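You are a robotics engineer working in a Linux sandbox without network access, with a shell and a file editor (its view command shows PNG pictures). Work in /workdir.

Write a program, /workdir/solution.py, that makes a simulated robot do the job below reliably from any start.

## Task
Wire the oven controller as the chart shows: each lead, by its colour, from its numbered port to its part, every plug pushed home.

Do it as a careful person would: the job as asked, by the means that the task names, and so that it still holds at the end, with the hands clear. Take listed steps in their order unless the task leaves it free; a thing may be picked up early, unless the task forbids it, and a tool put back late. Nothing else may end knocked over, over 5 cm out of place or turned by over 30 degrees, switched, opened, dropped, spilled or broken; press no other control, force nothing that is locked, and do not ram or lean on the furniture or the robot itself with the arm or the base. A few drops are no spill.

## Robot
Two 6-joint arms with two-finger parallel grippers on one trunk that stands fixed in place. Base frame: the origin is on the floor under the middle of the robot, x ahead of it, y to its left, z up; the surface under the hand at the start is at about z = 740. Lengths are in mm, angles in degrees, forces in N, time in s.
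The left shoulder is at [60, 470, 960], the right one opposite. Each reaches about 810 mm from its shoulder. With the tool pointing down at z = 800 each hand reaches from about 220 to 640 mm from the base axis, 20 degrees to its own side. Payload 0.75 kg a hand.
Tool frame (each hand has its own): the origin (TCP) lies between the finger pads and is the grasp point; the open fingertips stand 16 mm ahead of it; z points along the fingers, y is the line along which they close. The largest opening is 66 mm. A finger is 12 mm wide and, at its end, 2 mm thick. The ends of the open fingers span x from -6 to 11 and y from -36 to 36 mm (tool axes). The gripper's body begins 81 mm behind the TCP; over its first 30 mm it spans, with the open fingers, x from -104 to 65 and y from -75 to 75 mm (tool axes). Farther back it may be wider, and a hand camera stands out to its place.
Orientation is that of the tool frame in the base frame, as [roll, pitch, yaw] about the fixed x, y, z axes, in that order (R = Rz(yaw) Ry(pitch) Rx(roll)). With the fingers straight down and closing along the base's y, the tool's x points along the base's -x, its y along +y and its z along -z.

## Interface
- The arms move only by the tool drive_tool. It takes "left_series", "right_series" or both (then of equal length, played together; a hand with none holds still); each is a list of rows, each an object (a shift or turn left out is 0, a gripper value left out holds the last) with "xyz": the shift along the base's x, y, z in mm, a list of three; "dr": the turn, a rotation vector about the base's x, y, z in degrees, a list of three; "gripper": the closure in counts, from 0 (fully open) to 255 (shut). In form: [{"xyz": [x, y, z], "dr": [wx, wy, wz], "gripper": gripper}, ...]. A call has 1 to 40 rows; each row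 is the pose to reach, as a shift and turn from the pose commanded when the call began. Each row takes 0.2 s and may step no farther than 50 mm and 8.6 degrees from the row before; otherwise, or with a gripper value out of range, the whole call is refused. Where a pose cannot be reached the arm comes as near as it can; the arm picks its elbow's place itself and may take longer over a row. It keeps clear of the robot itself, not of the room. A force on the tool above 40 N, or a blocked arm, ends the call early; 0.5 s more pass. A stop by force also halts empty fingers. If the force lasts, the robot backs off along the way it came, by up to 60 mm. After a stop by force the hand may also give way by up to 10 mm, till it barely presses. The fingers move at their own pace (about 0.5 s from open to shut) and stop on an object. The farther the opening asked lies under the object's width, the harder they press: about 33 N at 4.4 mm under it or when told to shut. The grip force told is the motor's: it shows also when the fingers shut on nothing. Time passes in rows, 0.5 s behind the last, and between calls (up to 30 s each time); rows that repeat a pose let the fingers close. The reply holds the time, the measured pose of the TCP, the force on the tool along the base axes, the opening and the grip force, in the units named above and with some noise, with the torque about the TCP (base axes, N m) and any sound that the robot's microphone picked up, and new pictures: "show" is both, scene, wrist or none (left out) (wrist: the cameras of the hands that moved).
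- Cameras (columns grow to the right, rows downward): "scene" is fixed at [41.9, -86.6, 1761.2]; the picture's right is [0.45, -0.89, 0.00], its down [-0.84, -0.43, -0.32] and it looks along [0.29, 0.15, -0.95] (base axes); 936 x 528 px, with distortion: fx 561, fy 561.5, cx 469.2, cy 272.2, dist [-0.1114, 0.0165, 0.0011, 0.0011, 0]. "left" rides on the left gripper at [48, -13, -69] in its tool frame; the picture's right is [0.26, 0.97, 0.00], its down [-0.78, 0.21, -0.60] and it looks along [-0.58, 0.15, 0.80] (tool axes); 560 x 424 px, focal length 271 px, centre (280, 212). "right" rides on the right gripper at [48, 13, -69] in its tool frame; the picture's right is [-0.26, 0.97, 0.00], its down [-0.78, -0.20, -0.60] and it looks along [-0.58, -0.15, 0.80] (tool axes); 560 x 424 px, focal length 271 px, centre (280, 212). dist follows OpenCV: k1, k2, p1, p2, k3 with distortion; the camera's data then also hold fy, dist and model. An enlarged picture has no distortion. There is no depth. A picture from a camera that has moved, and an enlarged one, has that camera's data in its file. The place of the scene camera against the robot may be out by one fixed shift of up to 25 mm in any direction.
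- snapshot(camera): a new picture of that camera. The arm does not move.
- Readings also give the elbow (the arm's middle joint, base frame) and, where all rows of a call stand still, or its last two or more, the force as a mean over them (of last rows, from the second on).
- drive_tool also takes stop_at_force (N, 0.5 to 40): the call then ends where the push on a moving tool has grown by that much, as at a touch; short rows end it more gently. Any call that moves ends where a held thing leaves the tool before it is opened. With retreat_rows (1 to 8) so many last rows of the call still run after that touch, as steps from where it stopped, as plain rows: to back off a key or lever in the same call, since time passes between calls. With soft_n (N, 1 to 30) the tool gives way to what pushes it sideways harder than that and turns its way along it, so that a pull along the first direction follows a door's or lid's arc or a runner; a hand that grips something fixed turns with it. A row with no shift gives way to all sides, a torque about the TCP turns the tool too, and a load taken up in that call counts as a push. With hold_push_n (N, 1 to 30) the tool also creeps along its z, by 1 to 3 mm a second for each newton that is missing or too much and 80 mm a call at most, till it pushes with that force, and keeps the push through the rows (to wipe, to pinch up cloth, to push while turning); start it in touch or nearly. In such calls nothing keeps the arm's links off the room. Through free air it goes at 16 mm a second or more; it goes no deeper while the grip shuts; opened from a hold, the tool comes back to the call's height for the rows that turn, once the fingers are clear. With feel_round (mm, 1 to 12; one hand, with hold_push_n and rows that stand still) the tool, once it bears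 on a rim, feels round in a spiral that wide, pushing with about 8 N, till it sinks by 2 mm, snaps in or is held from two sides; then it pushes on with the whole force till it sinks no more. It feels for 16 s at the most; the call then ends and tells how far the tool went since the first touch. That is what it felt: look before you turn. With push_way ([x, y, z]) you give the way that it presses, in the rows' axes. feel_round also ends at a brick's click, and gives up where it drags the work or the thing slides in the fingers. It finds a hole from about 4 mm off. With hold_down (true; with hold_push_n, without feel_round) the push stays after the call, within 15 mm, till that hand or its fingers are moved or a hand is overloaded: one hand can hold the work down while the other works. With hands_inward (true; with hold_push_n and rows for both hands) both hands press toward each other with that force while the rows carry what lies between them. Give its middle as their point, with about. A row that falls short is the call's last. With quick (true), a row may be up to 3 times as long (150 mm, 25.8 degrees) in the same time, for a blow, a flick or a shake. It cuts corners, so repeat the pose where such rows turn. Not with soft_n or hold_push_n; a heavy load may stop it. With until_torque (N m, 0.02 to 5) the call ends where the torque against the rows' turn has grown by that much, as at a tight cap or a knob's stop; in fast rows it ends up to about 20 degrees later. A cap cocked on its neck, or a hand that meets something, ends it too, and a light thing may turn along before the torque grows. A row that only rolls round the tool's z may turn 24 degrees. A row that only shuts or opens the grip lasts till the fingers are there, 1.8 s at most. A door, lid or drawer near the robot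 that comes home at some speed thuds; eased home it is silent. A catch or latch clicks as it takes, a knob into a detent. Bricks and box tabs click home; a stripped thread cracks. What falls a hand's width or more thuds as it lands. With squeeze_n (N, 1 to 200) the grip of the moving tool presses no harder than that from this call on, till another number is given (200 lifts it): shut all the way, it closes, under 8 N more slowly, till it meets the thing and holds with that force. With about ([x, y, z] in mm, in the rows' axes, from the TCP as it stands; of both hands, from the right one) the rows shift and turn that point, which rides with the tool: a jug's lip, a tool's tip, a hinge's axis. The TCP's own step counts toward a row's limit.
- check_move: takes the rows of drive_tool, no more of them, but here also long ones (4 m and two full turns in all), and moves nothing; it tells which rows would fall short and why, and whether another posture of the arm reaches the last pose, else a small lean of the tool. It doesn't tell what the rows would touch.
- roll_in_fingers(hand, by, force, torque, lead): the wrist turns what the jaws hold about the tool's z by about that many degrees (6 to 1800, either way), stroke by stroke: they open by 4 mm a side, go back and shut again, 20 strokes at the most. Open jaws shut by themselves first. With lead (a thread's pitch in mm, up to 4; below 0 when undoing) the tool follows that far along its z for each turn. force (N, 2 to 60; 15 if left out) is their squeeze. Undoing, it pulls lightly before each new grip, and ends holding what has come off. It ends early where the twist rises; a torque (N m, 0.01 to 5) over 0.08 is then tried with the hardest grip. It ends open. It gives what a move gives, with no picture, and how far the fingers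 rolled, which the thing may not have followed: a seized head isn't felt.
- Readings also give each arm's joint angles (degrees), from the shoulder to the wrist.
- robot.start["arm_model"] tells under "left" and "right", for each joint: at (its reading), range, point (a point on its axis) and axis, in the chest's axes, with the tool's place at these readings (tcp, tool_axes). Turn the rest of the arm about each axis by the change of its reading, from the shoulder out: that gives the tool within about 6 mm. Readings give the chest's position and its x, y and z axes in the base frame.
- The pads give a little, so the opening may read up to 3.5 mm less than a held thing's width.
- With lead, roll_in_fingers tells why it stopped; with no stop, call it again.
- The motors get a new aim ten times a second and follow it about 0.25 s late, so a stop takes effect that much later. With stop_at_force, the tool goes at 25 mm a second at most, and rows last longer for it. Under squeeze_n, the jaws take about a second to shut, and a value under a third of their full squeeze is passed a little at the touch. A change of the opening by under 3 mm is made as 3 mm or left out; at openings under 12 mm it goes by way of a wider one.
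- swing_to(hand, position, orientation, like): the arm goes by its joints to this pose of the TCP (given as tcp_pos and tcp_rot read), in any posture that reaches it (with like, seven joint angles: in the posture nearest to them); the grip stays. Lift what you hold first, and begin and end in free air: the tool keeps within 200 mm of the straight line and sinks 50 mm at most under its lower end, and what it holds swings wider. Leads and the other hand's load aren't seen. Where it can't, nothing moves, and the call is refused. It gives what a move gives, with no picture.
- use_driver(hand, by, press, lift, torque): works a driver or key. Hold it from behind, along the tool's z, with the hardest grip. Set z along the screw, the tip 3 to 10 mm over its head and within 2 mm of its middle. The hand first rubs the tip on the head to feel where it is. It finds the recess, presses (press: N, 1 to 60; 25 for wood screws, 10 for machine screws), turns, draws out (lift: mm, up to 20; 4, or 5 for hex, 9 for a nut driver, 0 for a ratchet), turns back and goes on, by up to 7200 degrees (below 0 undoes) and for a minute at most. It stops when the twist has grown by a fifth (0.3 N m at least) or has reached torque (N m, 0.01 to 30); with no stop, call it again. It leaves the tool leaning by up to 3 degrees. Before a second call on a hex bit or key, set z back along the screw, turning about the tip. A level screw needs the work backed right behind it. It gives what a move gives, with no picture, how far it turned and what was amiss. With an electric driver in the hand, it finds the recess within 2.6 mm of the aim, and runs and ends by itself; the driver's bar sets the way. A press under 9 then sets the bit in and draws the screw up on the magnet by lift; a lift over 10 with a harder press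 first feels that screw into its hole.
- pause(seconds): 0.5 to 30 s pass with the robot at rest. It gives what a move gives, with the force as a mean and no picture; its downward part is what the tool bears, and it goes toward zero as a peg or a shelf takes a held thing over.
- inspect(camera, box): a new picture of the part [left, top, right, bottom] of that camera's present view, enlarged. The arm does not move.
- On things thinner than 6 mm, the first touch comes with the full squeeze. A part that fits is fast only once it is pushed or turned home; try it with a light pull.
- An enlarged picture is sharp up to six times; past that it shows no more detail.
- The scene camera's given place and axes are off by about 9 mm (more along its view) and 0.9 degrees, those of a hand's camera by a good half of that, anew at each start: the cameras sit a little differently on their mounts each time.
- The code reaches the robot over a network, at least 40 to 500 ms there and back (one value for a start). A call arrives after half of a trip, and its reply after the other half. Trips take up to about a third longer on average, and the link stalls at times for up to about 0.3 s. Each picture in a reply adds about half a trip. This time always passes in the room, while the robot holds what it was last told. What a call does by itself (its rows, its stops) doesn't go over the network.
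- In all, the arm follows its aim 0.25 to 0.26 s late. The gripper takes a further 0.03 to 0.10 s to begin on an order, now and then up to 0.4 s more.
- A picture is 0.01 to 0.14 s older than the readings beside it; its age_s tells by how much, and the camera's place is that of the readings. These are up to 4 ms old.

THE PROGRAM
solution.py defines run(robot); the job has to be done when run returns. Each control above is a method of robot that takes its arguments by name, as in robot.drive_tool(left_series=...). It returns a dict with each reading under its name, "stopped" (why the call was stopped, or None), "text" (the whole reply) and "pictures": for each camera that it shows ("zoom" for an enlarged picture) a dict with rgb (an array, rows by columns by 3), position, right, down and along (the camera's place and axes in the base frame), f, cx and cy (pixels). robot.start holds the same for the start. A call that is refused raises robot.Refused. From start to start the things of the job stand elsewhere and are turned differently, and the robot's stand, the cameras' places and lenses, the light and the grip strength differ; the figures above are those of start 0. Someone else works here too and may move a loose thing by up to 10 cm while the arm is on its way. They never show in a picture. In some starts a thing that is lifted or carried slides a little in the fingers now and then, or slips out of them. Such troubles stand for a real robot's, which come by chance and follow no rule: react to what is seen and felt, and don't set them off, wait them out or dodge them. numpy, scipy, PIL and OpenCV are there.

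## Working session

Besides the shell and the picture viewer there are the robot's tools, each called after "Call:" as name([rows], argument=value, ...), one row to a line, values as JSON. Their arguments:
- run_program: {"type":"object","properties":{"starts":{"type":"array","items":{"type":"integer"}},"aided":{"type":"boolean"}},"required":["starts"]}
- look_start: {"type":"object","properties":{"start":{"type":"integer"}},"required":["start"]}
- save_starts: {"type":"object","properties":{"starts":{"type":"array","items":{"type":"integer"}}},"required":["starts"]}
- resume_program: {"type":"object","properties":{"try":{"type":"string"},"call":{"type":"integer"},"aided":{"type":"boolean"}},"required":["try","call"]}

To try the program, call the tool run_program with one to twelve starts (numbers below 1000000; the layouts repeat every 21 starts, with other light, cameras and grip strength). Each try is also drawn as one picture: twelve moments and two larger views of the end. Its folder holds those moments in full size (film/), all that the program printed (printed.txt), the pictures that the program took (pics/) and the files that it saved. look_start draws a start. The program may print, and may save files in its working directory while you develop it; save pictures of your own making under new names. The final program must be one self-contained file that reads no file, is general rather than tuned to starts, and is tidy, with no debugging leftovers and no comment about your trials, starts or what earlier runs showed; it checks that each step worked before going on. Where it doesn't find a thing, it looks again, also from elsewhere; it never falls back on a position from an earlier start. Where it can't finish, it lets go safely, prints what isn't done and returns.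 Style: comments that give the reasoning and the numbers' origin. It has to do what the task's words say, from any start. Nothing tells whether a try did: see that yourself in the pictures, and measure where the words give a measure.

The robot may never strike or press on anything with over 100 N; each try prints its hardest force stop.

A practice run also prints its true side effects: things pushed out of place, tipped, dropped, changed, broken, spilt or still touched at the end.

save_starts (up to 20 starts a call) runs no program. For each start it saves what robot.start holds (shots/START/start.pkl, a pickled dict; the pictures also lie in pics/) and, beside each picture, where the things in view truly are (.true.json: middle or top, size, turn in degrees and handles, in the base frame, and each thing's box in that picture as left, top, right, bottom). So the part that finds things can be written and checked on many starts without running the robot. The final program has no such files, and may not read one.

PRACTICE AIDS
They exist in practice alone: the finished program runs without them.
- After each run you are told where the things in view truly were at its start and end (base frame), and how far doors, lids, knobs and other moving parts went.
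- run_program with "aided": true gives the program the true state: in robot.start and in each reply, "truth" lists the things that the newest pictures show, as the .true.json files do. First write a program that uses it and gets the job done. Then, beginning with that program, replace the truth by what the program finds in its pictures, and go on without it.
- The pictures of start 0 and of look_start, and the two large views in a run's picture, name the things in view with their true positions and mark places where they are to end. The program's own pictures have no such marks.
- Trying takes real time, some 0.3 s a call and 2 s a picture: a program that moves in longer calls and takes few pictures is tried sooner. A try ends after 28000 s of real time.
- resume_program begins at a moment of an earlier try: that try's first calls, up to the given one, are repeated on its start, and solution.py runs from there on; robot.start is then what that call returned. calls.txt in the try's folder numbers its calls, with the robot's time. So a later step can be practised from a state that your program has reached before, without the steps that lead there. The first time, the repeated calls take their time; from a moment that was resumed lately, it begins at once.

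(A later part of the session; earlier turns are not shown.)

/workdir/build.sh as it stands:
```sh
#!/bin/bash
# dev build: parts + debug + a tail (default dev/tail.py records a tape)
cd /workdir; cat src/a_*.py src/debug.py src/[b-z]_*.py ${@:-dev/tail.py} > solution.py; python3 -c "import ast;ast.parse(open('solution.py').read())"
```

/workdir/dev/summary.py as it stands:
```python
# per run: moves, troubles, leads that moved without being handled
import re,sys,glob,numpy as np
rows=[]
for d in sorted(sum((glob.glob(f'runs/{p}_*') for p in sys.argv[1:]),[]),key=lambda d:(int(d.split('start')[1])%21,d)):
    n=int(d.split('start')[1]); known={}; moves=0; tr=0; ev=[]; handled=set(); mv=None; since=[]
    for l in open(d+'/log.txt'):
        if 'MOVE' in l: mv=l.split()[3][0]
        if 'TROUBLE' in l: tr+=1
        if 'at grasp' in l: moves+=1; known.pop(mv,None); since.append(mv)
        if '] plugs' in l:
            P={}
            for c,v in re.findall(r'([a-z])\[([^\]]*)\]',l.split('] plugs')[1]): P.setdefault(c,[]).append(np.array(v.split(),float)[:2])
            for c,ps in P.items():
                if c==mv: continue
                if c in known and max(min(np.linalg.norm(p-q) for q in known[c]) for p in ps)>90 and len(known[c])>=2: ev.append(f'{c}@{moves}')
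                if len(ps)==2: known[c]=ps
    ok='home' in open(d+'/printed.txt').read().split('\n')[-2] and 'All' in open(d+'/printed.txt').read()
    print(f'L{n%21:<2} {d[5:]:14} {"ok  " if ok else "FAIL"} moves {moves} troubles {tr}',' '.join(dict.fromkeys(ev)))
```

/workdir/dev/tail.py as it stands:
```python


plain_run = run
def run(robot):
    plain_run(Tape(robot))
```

View /workdir/tmp/m.png

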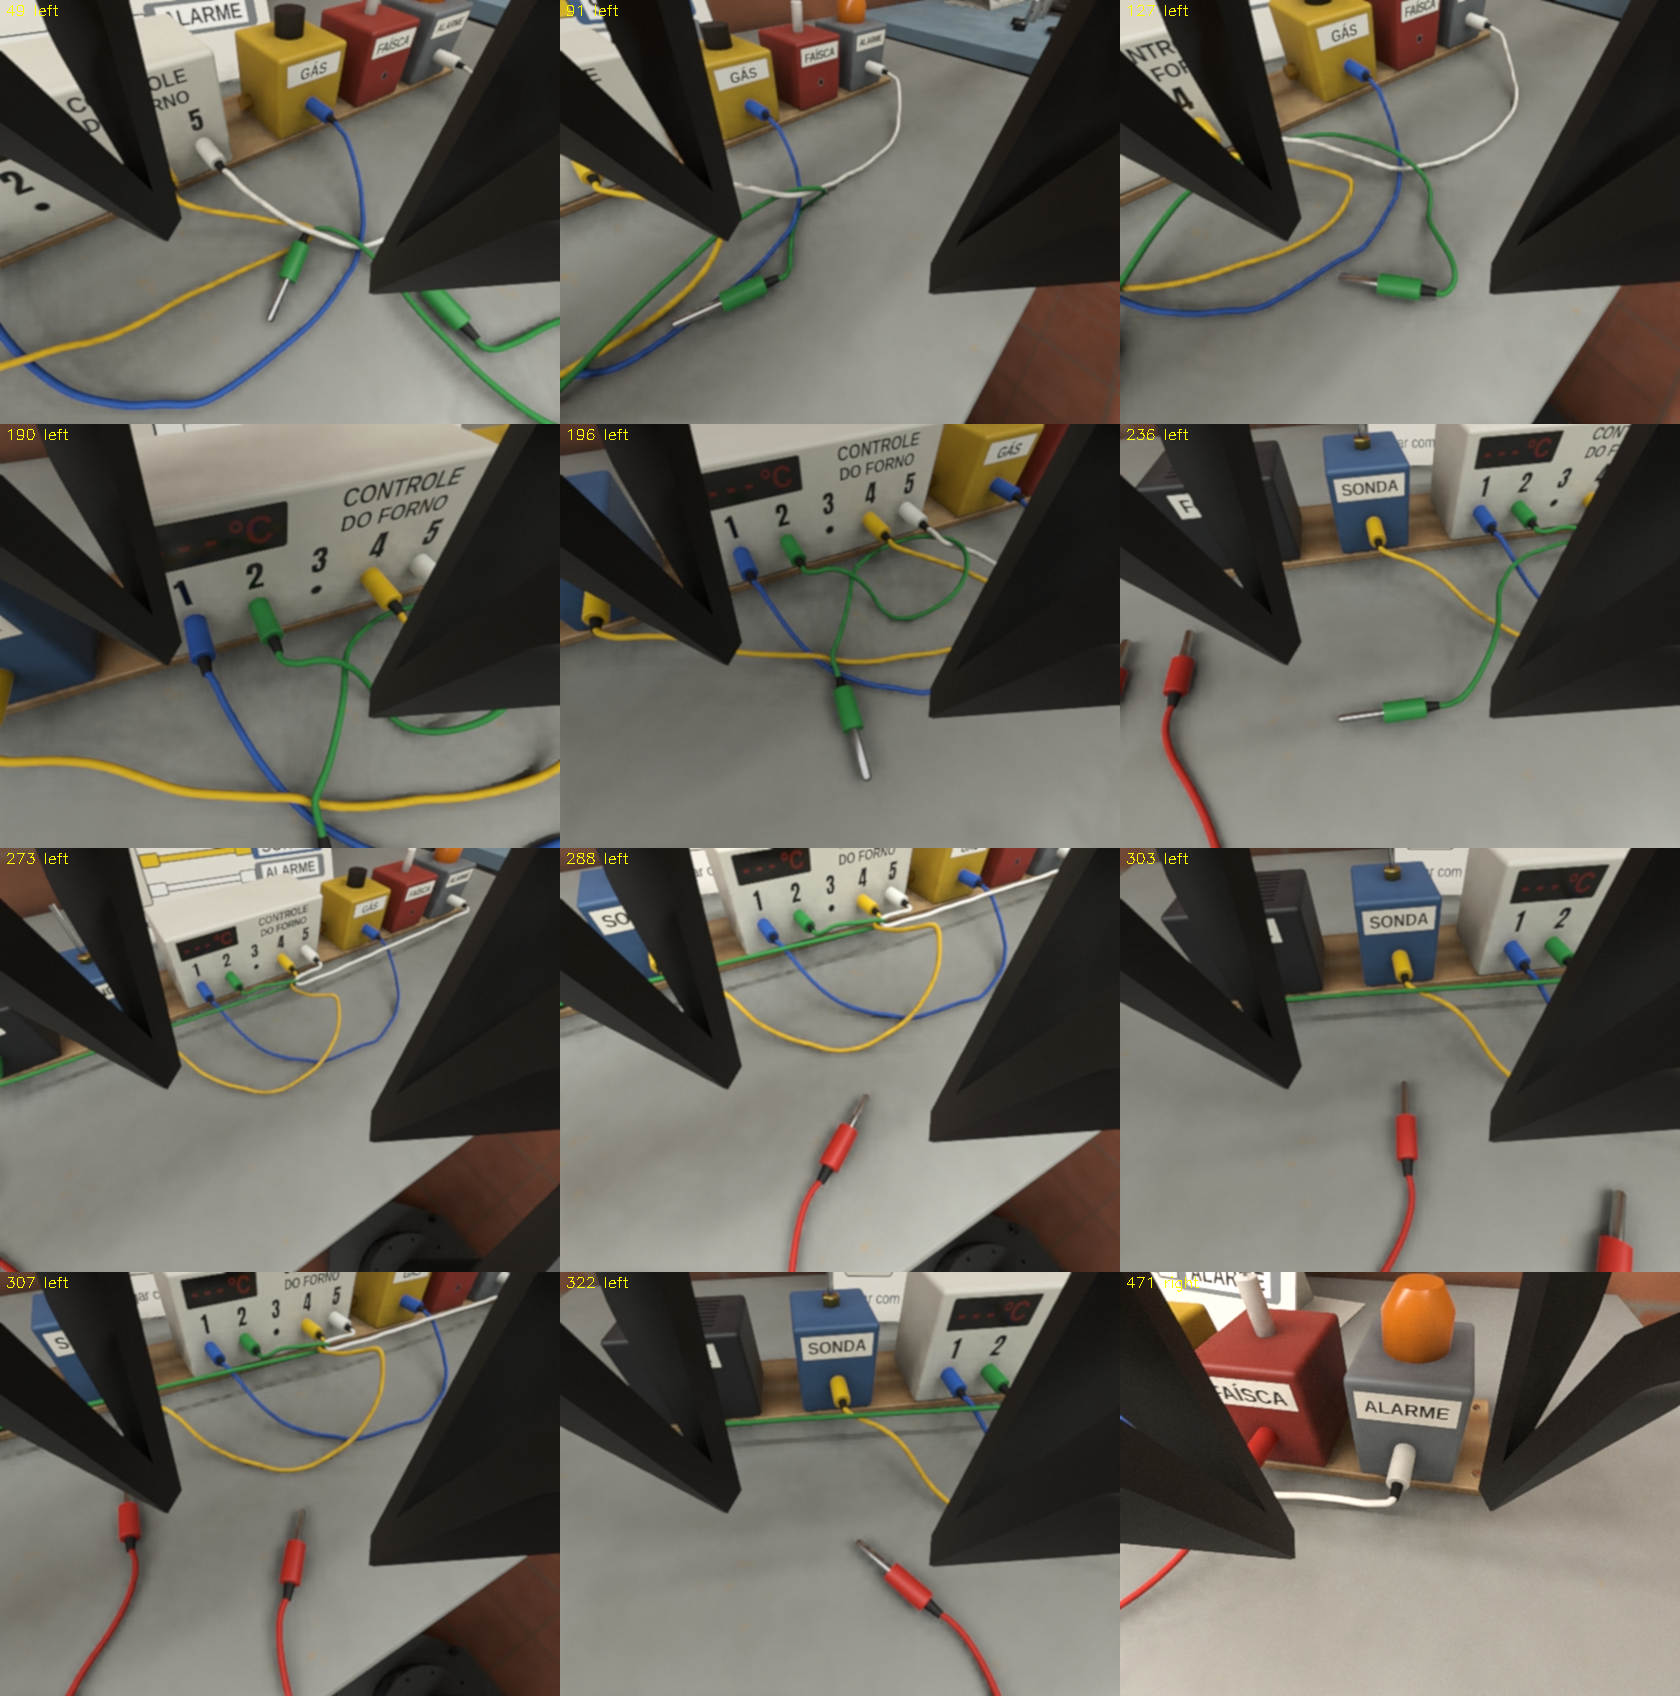

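```bash
cd /workdir && ./build.sh && cp solution.py tmp/sol_024.py && rm -rf tmp/src_024 && cp -r src tmp/src_024
```

```text
(no output)
```

Call:
run_program(starts=[75,77,80,81,82,84,85,86,89,91,92,100], aided=true)

```text
start 75: the program ran to its end; ended at 1615 s after 1325 calls; force stops 0; side effects: none; picture: runs/024_start75/film.png
truly, at the start (base frame, mm): red lead middle [256.0, 330.0, 743.0]; red plug middle [380.0, 371.0, 747.0], turned -83.0 degrees; red plug middle [386.0, 319.0, 747.0], turned -83.0 degrees; white lead middle [291.0, 125.0, 743.0]; white plug middle [422.0, 139.0, 747.0], turned -95.0 degrees; white plug middle [418.0, 88.0, 747.0], turned -95.0 degrees; blue lead middle [288.0, -129.0, 745.0]; blue plug middle [393.0, -45.0, 747.0], turned -64.0 degrees; blue plug middle [412.0, -99.0, 747.0], turned -63.0 degrees; yellow lead middle [315.0, -217.0, 743.0]; yellow plug middle [449.0, -186.0, 747.0], turned -89.0 degrees; yellow plug middle [441.0, -239.0, 747.0], turned -85.0 degrees; green lead middle [315.0, -259.0, 745.0]; green plug middle [438.0, -303.0, 747.0], turned -122.0 degrees; green plug middle [409.0, -347.0, 747.0], turned -122.0 degrees
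truly, at the end (base frame, mm): red lead middle [383.0, -127.0, 757.0]; red plug middle [491.0, 20.0, 780.0], turned -90.0 degrees; red plug middle [491.0, -280.0, 780.0], turned -90.0 degrees; white lead middle [384.0, -217.0, 755.0]; white plug middle [491.0, -60.0, 780.0], turned -90.0 degrees; white plug middle [491.0, -375.0, 780.0], turned -90.0 degrees; blue lead middle [403.0, -7.0, 756.0]; blue plug middle [491.0, -175.0, 780.0], turned -90.0 degrees; blue plug middle [491.0, 100.0, 780.0], turned 90.0 degrees; yellow lead middle [414.0, 99.0, 765.0]; yellow plug middle [491.0, 205.0, 780.0], turned 90.0 degrees; yellow plug middle [491.0, -20.0, 780.0], turned 90.0 degrees; green lead middle [445.0, 191.0, 758.0]; green plug middle [491.0, 60.0, 780.0], turned -90.0 degrees; green plug middle [491.0, 330.0, 780.0], turned 88.0 degrees
Trying again: the green plug does not sit well in the fingers
Trying again: the green plug does not sit well in the fingers
Trying again: the green plug has shifted too far in the fingers
Trying again: the green plug has shifted too far in the fingers
All ten plugs are home.

start 77: the program ran to its end; ended at 1332 s after 1052 calls; force stops 1, the hardest at 40 N; side effects: none; picture: runs/024_start77/film.png
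truly, at the start (base frame, mm): red lead middle [323.0, 191.0, 743.0]; red plug middle [420.0, 277.0, 747.0], turned -62.0 degrees; red plug middle [448.0, 230.0, 747.0], turned -65.0 degrees; white lead middle [356.0, 173.0, 744.0]; white plug middle [496.0, 175.0, 747.0], turned -104.0 degrees; white plug middle [469.0, 115.0, 747.0], turned -100.0 degrees; blue lead middle [298.0, 5.0, 743.0]; blue plug middle [427.0, 18.0, 747.0], turned -96.0 degrees; blue plug middle [422.0, -33.0, 747.0], turned -96.0 degrees; yellow lead middle [325.0, -199.0, 743.0]; yellow plug middle [440.0, -133.0, 747.0], turned -71.0 degrees; yellow plug middle [456.0, -181.0, 747.0], turned -71.0 degrees; green lead middle [361.0, -278.0, 744.0]; green plug middle [492.0, -280.0, 747.0], turned -102.0 degrees; green plug middle [481.0, -331.0, 747.0], turned -102.0 degrees
truly, at the end (base frame, mm): red lead middle [457.0, -116.0, 759.0]; red plug middle [541.0, 20.0, 780.0], turned 90.0 degrees; red plug middle [541.0, -280.0, 780.0], turned 88.0 degrees; white lead middle [434.0, -213.0, 757.0]; white plug middle [541.0, -60.0, 780.0], turned -90.0 degrees; white plug middle [541.0, -375.0, 780.0], turned -90.0 degrees; blue lead middle [432.0, -37.0, 756.0]; blue plug middle [541.0, 100.0, 780.0], turned -90.0 degrees; blue plug middle [541.0, -175.0, 780.0], turned -90.0 degrees; yellow lead middle [451.0, 143.0, 760.0]; yellow plug middle [541.0, 205.0, 780.0], turned -90.0 degrees; yellow plug middle [541.0, -20.0, 780.0], turned -90.0 degrees; green lead middle [460.0, 193.0, 775.0]; green plug middle [541.0, 330.0, 780.0], turned -91.0 degrees; green plug middle [541.0, 60.0, 780.0], turned -90.0 degrees
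All ten plugs are home.

start 80: the program ran to its end; ended at 1543 s after 1110 calls; force stops 1, the hardest at 40 N; side effects: none; picture: runs/024_start80/film.png
truly, at the start (base frame, mm): red lead middle [318.0, 220.0, 743.0]; red plug middle [427.0, 291.0, 747.0], turned -68.0 degrees; red plug middle [447.0, 243.0, 747.0], turned -68.0 degrees; white lead middle [283.0, 164.0, 744.0]; white plug middle [416.0, 154.0, 747.0], turned -104.0 degrees; white plug middle [401.0, 104.0, 747.0], turned -106.0 degrees; blue lead middle [310.0, -102.0, 743.0]; blue plug middle [400.0, -12.0, 747.0], turned -59.0 degrees; blue plug middle [434.0, -52.0, 747.0], turned -58.0 degrees; yellow lead middle [322.0, -120.0, 744.0]; yellow plug middle [460.0, -137.0, 747.0], turned -101.0 degrees; yellow plug middle [429.0, -191.0, 747.0], turned -115.0 degrees; green lead middle [314.0, -391.0, 743.0]; green plug middle [414.0, -306.0, 747.0], turned -61.0 degrees; green plug middle [439.0, -352.0, 747.0], turned -61.0 degrees; wiring chart middle [756.0, 131.0, 873.0], turned -80.0 degrees
truly, at the end (base frame, mm): red lead middle [426.0, -157.0, 768.0]; red plug middle [491.0, 20.0, 780.0], turned 90.0 degrees; red plug middle [491.0, -280.0, 780.0], turned 90.0 degrees; white lead middle [384.0, -214.0, 757.0]; white plug middle [491.0, -60.0, 780.0], turned -90.0 degrees; white plug middle [491.0, -375.0, 780.0], turned -90.0 degrees; blue lead middle [378.0, -35.0, 754.0]; blue plug middle [491.0, 100.0, 780.0], turned -90.0 degrees; blue plug middle [491.0, -175.0, 780.0], turned -90.0 degrees; yellow lead middle [432.0, 93.0, 774.0]; yellow plug middle [491.0, 205.0, 780.0], turned -91.0 degrees; yellow plug middle [491.0, -20.0, 780.0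], turned 90.0 degrees; green lead middle [376.0, 193.0, 757.0]; green plug middle [491.0, 330.0, 780.0], turned -90.0 degrees; green plug middle [491.0, 60.0, 780.0], turned -90.0 degrees
Trying again: the fingers closed to 0.0 mm, not on the red barrel
Trying again: the red plug does not sit well in the fingers
All ten plugs are home.

start 81: the program ran to its end; ended at 1577 s after 1159 calls; force stops 12, the hardest at 60 N; side effects: none; picture: runs/024_start81/film.png
truly, at the start (base frame, mm): red lead middle [314.0, 343.0, 743.0]; red plug middle [427.0, 408.0, 747.0], turned -71.0 degrees; red plug middle [443.0, 359.0, 747.0], turned -71.0 degrees; white lead middle [359.0, 185.0, 743.0]; white plug middle [467.0, 262.0, 747.0], turned -66.0 degrees; white plug middle [488.0, 215.0, 747.0], turned -66.0 degrees; blue lead middle [350.0, 15.0, 744.0]; blue plug middle [425.0, 111.0, 747.0], turned -54.0 degrees; blue plug middle [486.0, 65.0, 747.0], turned -61.0 degrees; yellow lead middle [337.0, -17.0, 743.0]; yellow plug middle [464.0, -56.0, 747.0], turned -119.0 degrees; yellow plug middle [439.0, -102.0, 747.0], turned -118.0 degrees; green lead middle [298.0, -261.0, 743.0]; green plug middle [427.0, -279.0, 747.0], turned -109.0 degrees; green plug middle [410.0, -328.0, 747.0], turned -109.0 degrees
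truly, at the end (base frame, mm): red lead middle [432.0, -79.0, 757.0]; red plug middle [541.0, 70.0, 780.0], turned -90.0 degrees; red plug middle [541.0, -230.0, 780.0], turned -90.0 degrees; white lead middle [433.0, -167.0, 757.0]; white plug middle [538.0, -10.0, 780.0], turned -90.0 degrees; white plug middle [541.0, -325.0, 780.0], turned -90.0 degrees; blue lead middle [515.0, 17.0, 767.0]; blue plug middle [541.0, -125.0, 780.0], turned -91.0 degrees; blue plug middle [541.0, 150.0, 780.0], turned -89.0 degrees; yellow lead middle [513.0, 109.0, 778.0]; yellow plug middle [540.0, 255.0, 780.0], turned -88.0 degrees; yellow plug middle [538.0, 30.0, 780.0], turned 89.0 degrees; green lead middle [426.0, 243.0, 756.0]; green plug middle [541.0, 380.0, 780.0], turned -90.0 degrees; green plug middle [541.0, 110.0, 780.0], turned -90.0 degrees
Trying again: the plug in port 5 does not go home
All ten plugs are home.

start 82: the program ran to its end; ended at 1586 s after 984 calls; force stops 0; side effects: none; picture: runs/024_start82/film.png
truly, at the start (base frame, mm): red lead middle [259.0, 356.0, 741.0]; red plug middle [387.0, 380.0, 747.0], turned -91.0 degrees; red plug middle [386.0, 330.0, 747.0], turned -91.0 degrees; white lead middle [333.0, 173.0, 744.0]; white plug middle [460.0, 210.0, 747.0], turned -86.0 degrees; white plug middle [465.0, 158.0, 747.0], turned -85.0 degrees; blue lead middle [372.0, 76.0, 743.0]; blue plug middle [501.0, 96.0, 747.0], turned -94.0 degrees; blue plug middle [499.0, 44.0, 747.0], turned -92.0 degrees; yellow lead middle [301.0, -115.0, 744.0]; yellow plug middle [396.0, -24.0, 747.0], turned -55.0 degrees; yellow plug middle [426.0, -66.0, 747.0], turned -55.0 degrees; green lead middle [305.0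, -199.0, 744.0]; green plug middle [435.0, -206.0, 747.0], turned -105.0 degrees; green plug middle [423.0, -257.0, 747.0], turned -104.0 degrees
truly, at the end (base frame, mm): red lead middle [432.0, -28.0, 759.0]; red plug middle [541.0, 120.0, 780.0], turned -90.0 degrees; red plug middle [541.0, -180.0, 780.0], turned -90.0 degrees; white lead middle [434.0, -116.0, 756.0]; white plug middle [541.0, 40.0, 780.0], turned -90.0 degrees; white plug middle [541.0, -275.0, 780.0], turned -90.0 degrees; blue lead middle [428.0, 61.0, 755.0]; blue plug middle [541.0, 200.0, 780.0], turned -90.0 degrees; blue plug middle [541.0, -75.0, 780.0], turned -90.0 degrees; yellow lead middle [425.0, 218.0, 757.0]; yellow plug middle [541.0, 305.0, 780.0], turned -90.0 degrees; yellow plug middle [541.0, 80.0, 780.0], turned -90.0 degrees; green lead middle [429.0, 284.0, 763.0]; green plug middle [541.0, 430.0, 780.0], turned -80.0 degrees; green plug middle [541.0, 160.0, 780.0], turned -90.0 degrees
All ten plugs are home.

start 84: the program ran to its end; ended at 1117 s after 850 calls; force stops 1, the hardest at 40 N; side effects: none; picture: runs/024_start84/film.png
truly, at the start (base frame, mm): red lead middle [321.0, 249.0, 744.0]; red plug middle [454.0, 271.0, 747.0], turned -90.0 degrees; red plug middle [443.0, 219.0, 747.0], turned -91.0 degrees; white lead middle [277.0, 137.0, 744.0]; white plug middle [406.0, 162.0, 747.0], turned -88.0 degrees; white plug middle [407.0, 108.0, 747.0], turned -93.0 degrees; blue lead middle [330.0, -5.0, 743.0]; blue plug middle [455.0, -54.0, 747.0], turned -118.0 degrees; blue plug middle [423.0, -89.0, 747.0], turned -123.0 degrees; yellow lead middle [301.0, -227.0, 743.0]; yellow plug middle [413.0, -156.0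, 747.0], turned -69.0 degrees; yellow plug middle [432.0, -204.0, 747.0], turned -69.0 degrees; green lead middle [283.0, -357.0, 743.0]; green plug middle [382.0, -271.0, 747.0], turned -60.0 degrees; green plug middle [407.0, -316.0, 747.0], turned -60.0 degrees
truly, at the end (base frame, mm): red lead middle [410.0, -154.0, 765.0]; red plug middle [491.0, 20.0, 780.0], turned 90.0 degrees; red plug middle [491.0, -280.0, 780.0], turned -91.0 degrees; white lead middle [383.0, -216.0, 757.0]; white plug middle [491.0, -60.0, 780.0], turned -90.0 degrees; white plug middle [491.0, -375.0, 780.0], turned -90.0 degrees; blue lead middle [379.0, -39.0, 754.0]; blue plug middle [491.0, 100.0, 780.0], turned -90.0 degrees; blue plug middle [491.0, -175.0, 780.0], turned -90.0 degrees; yellow lead middle [368.0, 89.0, 756.0]; yellow plug middle [491.0, 205.0, 780.0], turned -90.0 degrees; yellow plug middle [491.0, -20.0, 780.0], turned -90.0 degrees; green lead middle [376.0, 193.0, 758.0]; green plug middle [491.0, 330.0, 780.0], turned -90.0 degrees; green plug middle [491.0, 60.0, 780.0], turned -90.0 degrees
All ten plugs are home.

start 85: the program ran to its end; ended at 1261 s after 900 calls; force stops 1, the hardest at 40 N; side effects: none; picture: runs/024_start85/film.png
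truly, at the start (base frame, mm): red lead middle [347.0, 305.0, 743.0]; red plug middle [445.0, 387.0, 747.0], turned -60.0 degrees; red plug middle [473.0, 345.0, 747.0], turned -67.0 degrees; white lead middle [313.0, 191.0, 744.0]; white plug middle [437.0, 203.0, 747.0], turned -99.0 degrees; white plug middle [448.0, 149.0, 747.0], turned -96.0 degrees; blue lead middle [334.0, 25.0, 743.0]; blue plug middle [462.0, 54.0, 747.0], turned -88.0 degrees; blue plug middle [463.0, 3.0, 747.0], turned -88.0 degrees; yellow lead middle [320.0, -138.0, 744.0]; yellow plug middle [430.0, -63.0, 747.0], turned -67.0 degrees; yellow plug middle [450.0, -110.0, 747.0], turned -67.0 degrees; green lead middle [339.0, -228.0, 744.0]; green plug middle [470.0, -238.0, 747.0], turned -107.0 degrees; green plug middle [455.0, -288.0, 747.0], turned -107.0 degrees
truly, at the end (base frame, mm): red lead middle [433.0, -24.0, 758.0]; red plug middle [541.0, 120.0, 780.0], turned -90.0 degrees; red plug middle [541.0, -180.0, 780.0], turned -90.0 degrees; white lead middle [434.0, -115.0, 756.0]; white plug middle [541.0, 40.0, 780.0], turned -90.0 degrees; white plug middle [541.0, -275.0, 780.0], turned -90.0 degrees; blue lead middle [429.0, 70.0, 756.0]; blue plug middle [541.0, 200.0, 780.0], turned -90.0 degrees; blue plug middle [541.0, -75.0, 780.0], turned -90.0 degrees; yellow lead middle [471.0, 245.0, 773.0]; yellow plug middle [541.0, 305.0, 780.0], turned -90.0 degrees; yellow plug middle [541.0, 80.0, 780.0], turned -91.0 degrees; green lead middle [464.0, 307.0, 783.0]; green plug middle [541.0, 430.0, 780.0], turned -90.0 degrees; green plug middle [541.0, 160.0, 780.0], turned -90.0 degrees
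All ten plugs are home.

start 86: the program ran to its end; ended at 1216 s after 1019 calls; force stops 1, the hardest at 40 N; side effects: none; picture: runs/024_start86/film.png
truly, at the start (base frame, mm): red lead middle [336.0, 285.0, 743.0]; red plug middle [442.0, 362.0, 747.0], turned -66.0 degrees; red plug middle [463.0, 315.0, 747.0], turned -66.0 degrees; white lead middle [301.0, 149.0, 743.0]; white plug middle [433.0, 143.0, 747.0], turned -104.0 degrees; white plug middle [421.0, 92.0, 747.0], turned -104.0 degrees; blue lead middle [323.0, -70.0, 743.0]; blue plug middle [444.0, -26.0, 747.0], turned -79.0 degrees; blue plug middle [455.0, -76.0, 747.0], turned -84.0 degrees; yellow lead middle [363.0, -197.0, 744.0]; yellow plug middle [495.0, -194.0, 747.0], turned -99.0 degrees; yellow plug middle [487.0, -245.0, 747.0], turned -101.0 degrees; green lead middle [326.0, -288.0, 744.0]; green plug middle [447.0, -333.0, 747.0], turned -120.0 degrees; green plug middle [422.0, -378.0, 747.0], turned -120.0 degrees; wiring chart middle [774.0, 94.0, 873.0], turned -91.0 degrees
truly, at the end (base frame, mm): red lead middle [432.0, -129.0, 757.0]; red plug middle [541.0, 20.0, 780.0], turned -90.0 degrees; red plug middle [541.0, -280.0, 780.0], turned -90.0 degrees; white lead middle [434.0, -216.0, 756.0]; white plug middle [541.0, -60.0, 780.0], turned -90.0 degrees; white plug middle [541.0, -375.0, 780.0], turned -90.0 degrees; blue lead middle [429.0, -32.0, 755.0]; blue plug middle [541.0, 100.0, 780.0], turned -90.0 degrees; blue plug middle [541.0, -175.0, 780.0], turned -90.0 degrees; yellow lead middle [466.0, 144.0, 773.0]; yellow plug middle [541.0, 205.0, 780.0], turned -90.0 degrees; yellow plug middle [541.0, -20.0, 780.0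], turned -90.0 degrees; green lead middle [465.0, 209.0, 784.0]; green plug middle [541.0, 330.0, 780.0], turned 90.0 degrees; green plug middle [541.0, 60.0, 780.0], turned -90.0 degrees
Trying again: the white plug has shifted too far in the fingers
Trying again: the green plug has shifted too far in the fingers
All ten plugs are home.

start 89: the program ran to its end; ended at 1321 s after 963 calls; force stops 0; side effects: none; picture: runs/024_start89/film.png
truly, at the start (base frame, mm): red lead middle [310.0, 274.0, 744.0]; red plug middle [438.0, 301.0, 747.0], turned -89.0 degrees; red plug middle [439.0, 249.0, 747.0], turned -91.0 degrees; white lead middle [328.0, 194.0, 743.0]; white plug middle [460.0, 184.0, 747.0], turned -105.0 degrees; white plug middle [446.0, 134.0, 747.0], turned -105.0 degrees; blue lead middle [320.0, -49.0, 743.0]; blue plug middle [447.0, -20.0, 747.0], turned -89.0 degrees; blue plug middle [448.0, -72.0, 747.0], turned -89.0 degrees; yellow lead middle [265.0, -182.0, 743.0]; yellow plug middle [394.0, -146.0, 747.0], turned -87.0 degrees; yellow plug middle [396.0, -197.0, 747.0], turned -85.0 degrees; green lead middle [305.0, -227.0, 744.0]; green plug middle [433.0, -247.0, 747.0], turned -107.0 degrees; green plug middle [419.0, -293.0, 747.0], turned -114.0 degrees
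truly, at the end (base frame, mm): red lead middle [382.0, -129.0, 757.0]; red plug middle [491.0, 20.0, 780.0], turned -90.0 degrees; red plug middle [491.0, -280.0, 780.0], turned -90.0 degrees; white lead middle [384.0, -218.0, 756.0]; white plug middle [491.0, -60.0, 780.0], turned -90.0 degrees; white plug middle [491.0, -375.0, 780.0], turned -90.0 degrees; blue lead middle [379.0, -28.0, 755.0]; blue plug middle [491.0, 100.0, 780.0], turned -90.0 degrees; blue plug middle [491.0, -175.0, 780.0], turned -90.0 degrees; yellow lead middle [412.0, 118.0, 772.0]; yellow plug middle [491.0, 205.0, 780.0], turned -90.0 degrees; yellow plug middle [491.0, -20.0, 780.0], turned -91.0 degrees; green lead middle [426.0, 181.0, 769.0]; green plug middle [491.0, 60.0, 780.0], turned -89.0 degrees; green plug middle [491.0, 330.0, 780.0], turned -90.0 degrees
All ten plugs are home.

start 91: the program ran to its end; ended at 1775 s after 1080 calls; force stops 0; side effects: none; picture: runs/024_start91/film.png
truly, at the start (base frame, mm): red lead middle [317.0, 230.0, 743.0]; red plug middle [413.0, 319.0, 747.0], turned -58.0 degrees; red plug middle [440.0, 275.0, 747.0], turned -58.0 degrees; white lead middle [299.0, 86.0, 744.0]; white plug middle [402.0, 170.0, 747.0], turned -62.0 degrees; white plug middle [426.0, 124.0, 747.0], turned -61.0 degrees; blue lead middle [264.0, 104.0, 744.0]; blue plug middle [390.0, 57.0, 747.0], turned -121.0 degrees; blue plug middle [357.0, 19.0, 747.0], turned -121.0 degrees; yellow lead middle [322.0, -140.0, 743.0]; yellow plug middle [451.0, -169.0, 747.0], turned -114.0 degrees; yellow plug middle [430.0, -216.0, 747.0], turned -114.0 degrees; green lead middle [293.0, -333.0, 743.0]; green plug middle [414.0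, -285.0, 747.0], turned -80.0 degrees; green plug middle [423.0, -336.0, 747.0], turned -80.0 degrees
truly, at the end (base frame, mm): red lead middle [395.0, -118.0, 761.0]; red plug middle [491.0, 20.0, 780.0], turned -90.0 degrees; red plug middle [491.0, -280.0, 780.0], turned -90.0 degrees; white lead middle [419.0, -210.0, 774.0]; white plug middle [491.0, -60.0, 780.0], turned 90.0 degrees; white plug middle [491.0, -375.0, 780.0], turned -90.0 degrees; blue lead middle [419.0, -76.0, 772.0]; blue plug middle [491.0, 100.0, 780.0], turned -89.0 degrees; blue plug middle [491.0, -175.0, 780.0], turned -90.0 degrees; yellow lead middle [368.0, 88.0, 756.0]; yellow plug middle [491.0, 205.0, 780.0], turned -90.0 degrees; yellow plug middle [491.0, -20.0, 780.0], turned -90.0 degrees; green lead middle [376.0, 194.0, 758.0]; green plug middle [491.0, 330.0, 780.0], turned -90.0 degrees; green plug middle [491.0, 60.0, 780.0], turned -90.0 degrees
Trying again: the white plugs do not lie still
Trying again: the white plugs do not lie still
Trying again: the white plugs do not lie still
Trying again: the white plugs do not lie still
Trying again: the fingers closed to 0.0 mm, not on the green barrel
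All ten plugs are home.

start 92: the program ran to its end; ended at 1072 s after 903 calls; force stops 1, the hardest at 40 N; side effects: none; picture: runs/024_start92/film.png
truly, at the start (base frame, mm): red lead middle [282.0, 313.0, 742.0]; red plug middle [412.0, 324.0, 747.0], turned -97.0 degrees; red plug middle [406.0, 272.0, 747.0], turned -97.0 degrees; white lead middle [366.0, 175.0, 743.0]; white plug middle [493.0, 137.0, 747.0], turned -118.0 degrees; white plug middle [468.0, 91.0, 747.0], turned -118.0 degrees; blue lead middle [337.0, -44.0, 743.0]; blue plug middle [449.0, 24.0, 747.0], turned -70.0 degrees; blue plug middle [466.0, -25.0, 747.0], turned -70.0 degrees; yellow lead middle [360.0, -188.0, 743.0]; yellow plug middle [486.0, -147.0, 747.0], turned -83.0 degrees; yellow plug middle [493.0, -197.0, 747.0], turned -88.0 degrees; green lead middle [379.0, -246.0, 744.0]; green plug middle [509.0, -251.0, 747.0], turned -103.0 degrees; green plug middle [497.0, -302.0, 747.0], turned -102.0 degrees
truly, at the end (base frame, mm): red lead middle [432.0, -128.0, 758.0]; red plug middle [541.0, 20.0, 780.0], turned -90.0 degrees; red plug middle [541.0, -280.0, 780.0], turned -90.0 degrees; white lead middle [434.0, -217.0, 756.0]; white plug middle [541.0, -60.0, 780.0], turned -90.0 degrees; white plug middle [541.0, -375.0, 780.0], turned -90.0 degrees; blue lead middle [429.0, -36.0, 755.0]; blue plug middle [541.0, 100.0, 780.0], turned -90.0 degrees; blue plug middle [541.0, -175.0, 780.0], turned -90.0 degrees; yellow lead middle [460.0, 140.0, 774.0]; yellow plug middle [541.0, 205.0, 780.0], turned -90.0 degrees; yellow plug middle [541.0, -20.0, 780.0], turned -90.0 degrees; green lead middle [470.0, 202.0, 785.0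]; green plug middle [541.0, 330.0, 780.0], turned -90.0 degrees; green plug middle [541.0, 60.0, 780.0], turned -90.0 degrees
All ten plugs are home.

start 100: the program ran to its end; ended at 1172 s after 950 calls; force stops 0; side effects: none; picture: runs/024_start100/film.png
truly, at the start (base frame, mm): red lead middle [346.0, 442.0, 743.0]; red plug middle [470.0, 483.0, 747.0], turned -83.0 degrees; red plug middle [477.0, 432.0, 747.0], turned -83.0 degrees; white lead middle [321.0, 181.0, 744.0]; white plug middle [450.0, 218.0, 747.0], turned -82.0 degrees; white plug middle [451.0, 165.0, 747.0], turned -87.0 degrees; blue lead middle [325.0, 134.0, 744.0]; blue plug middle [454.0, 96.0, 747.0], turned -114.0 degrees; blue plug middle [425.0, 61.0, 747.0], turned -113.0 degrees; yellow lead middle [395.0, -104.0, 743.0]; yellow plug middle [488.0, -9.0, 747.0], turned -56.0 degrees; yellow plug middle [516.0, -52.0, 747.0], turned -55.0 degrees; green lead middle [362.0, -327.0, 743.0]; green plug middle [471.0, -256.0, 747.0], turned -69.0 degrees; green plug middle [490.0, -304.0, 747.0], turned -69.0 degrees
truly, at the end (base frame, mm): red lead middle [433.0, -28.0, 756.0]; red plug middle [541.0, 120.0, 780.0], turned -90.0 degrees; red plug middle [541.0, -180.0, 780.0], turned -90.0 degrees; white lead middle [475.0, -124.0, 768.0]; white plug middle [541.0, 40.0, 780.0], turned -90.0 degrees; white plug middle [541.0, -275.0, 780.0], turned 90.0 degrees; blue lead middle [478.0, 12.0, 773.0]; blue plug middle [541.0, 200.0, 780.0], turned -89.0 degrees; blue plug middle [541.0, -75.0, 780.0], turned -90.0 degrees; yellow lead middle [418.0, 192.0, 756.0]; yellow plug middle [541.0, 305.0, 780.0], turned -90.0 degrees; yellow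 plug middle [541.0, 80.0, 780.0], turned -90.0 degrees; green lead middle [426.0, 292.0, 758.0]; green plug middle [541.0, 430.0, 780.0], turned -90.0 degrees; green plug middle [541.0, 160.0, 780.0], turned -90.0 degrees
All ten plugs are home.
```

```bash
cd /workdir && ls && wc -l src/*.py && python3 dev/summary.py 024
```

```text
build.sh
dev
lib0.py
mont.py
pics
runs
shots
solution.py
src
start0
tmp
    90 src/a_geometry.py
   159 src/b_fitting.py
   278 src/c_models.py
   163 src/d_arms.py
    50 src/debug.py
   254 src/e_seeing.py
   232 src/f_hand.py
   315 src/g_plan.py
   395 src/h_job.py
  1936 total
L0  024_start84    ok   moves 28 troubles 0 r@16 r@17 r@18
L1  024_start85    ok   moves 25 troubles 0 g@19 g@20 g@21
L2  024_start86    ok   moves 28 troubles 2 g@22 g@23 g@24
L5  024_start89    ok   moves 24 troubles 0 g@17 g@18 g@19 g@20
L7  024_start91    ok   moves 28 troubles 5 
L8  024_start92    ok   moves 25 troubles 0 g@19 g@20 g@21
L12 024_start75    ok   moves 37 troubles 4 b@1 b@2 b@3 b@4 b@5 b@6 b@7 g@10 y@16 y@17 y@18 y@19 y@20 y@21 y@22
L14 024_start77    ok   moves 31 troubles 0 g@14 r@25 r@26 r@27
L16 024_start100   ok   moves 30 troubles 0 
L17 024_start80    ok   moves 35 troubles 2 y@12 r@23
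L18 024_start81    ok   moves 34 troubles 1 y@8
L19 024_start82    ok   moves 33 troubles 0 g@13 g@14
```

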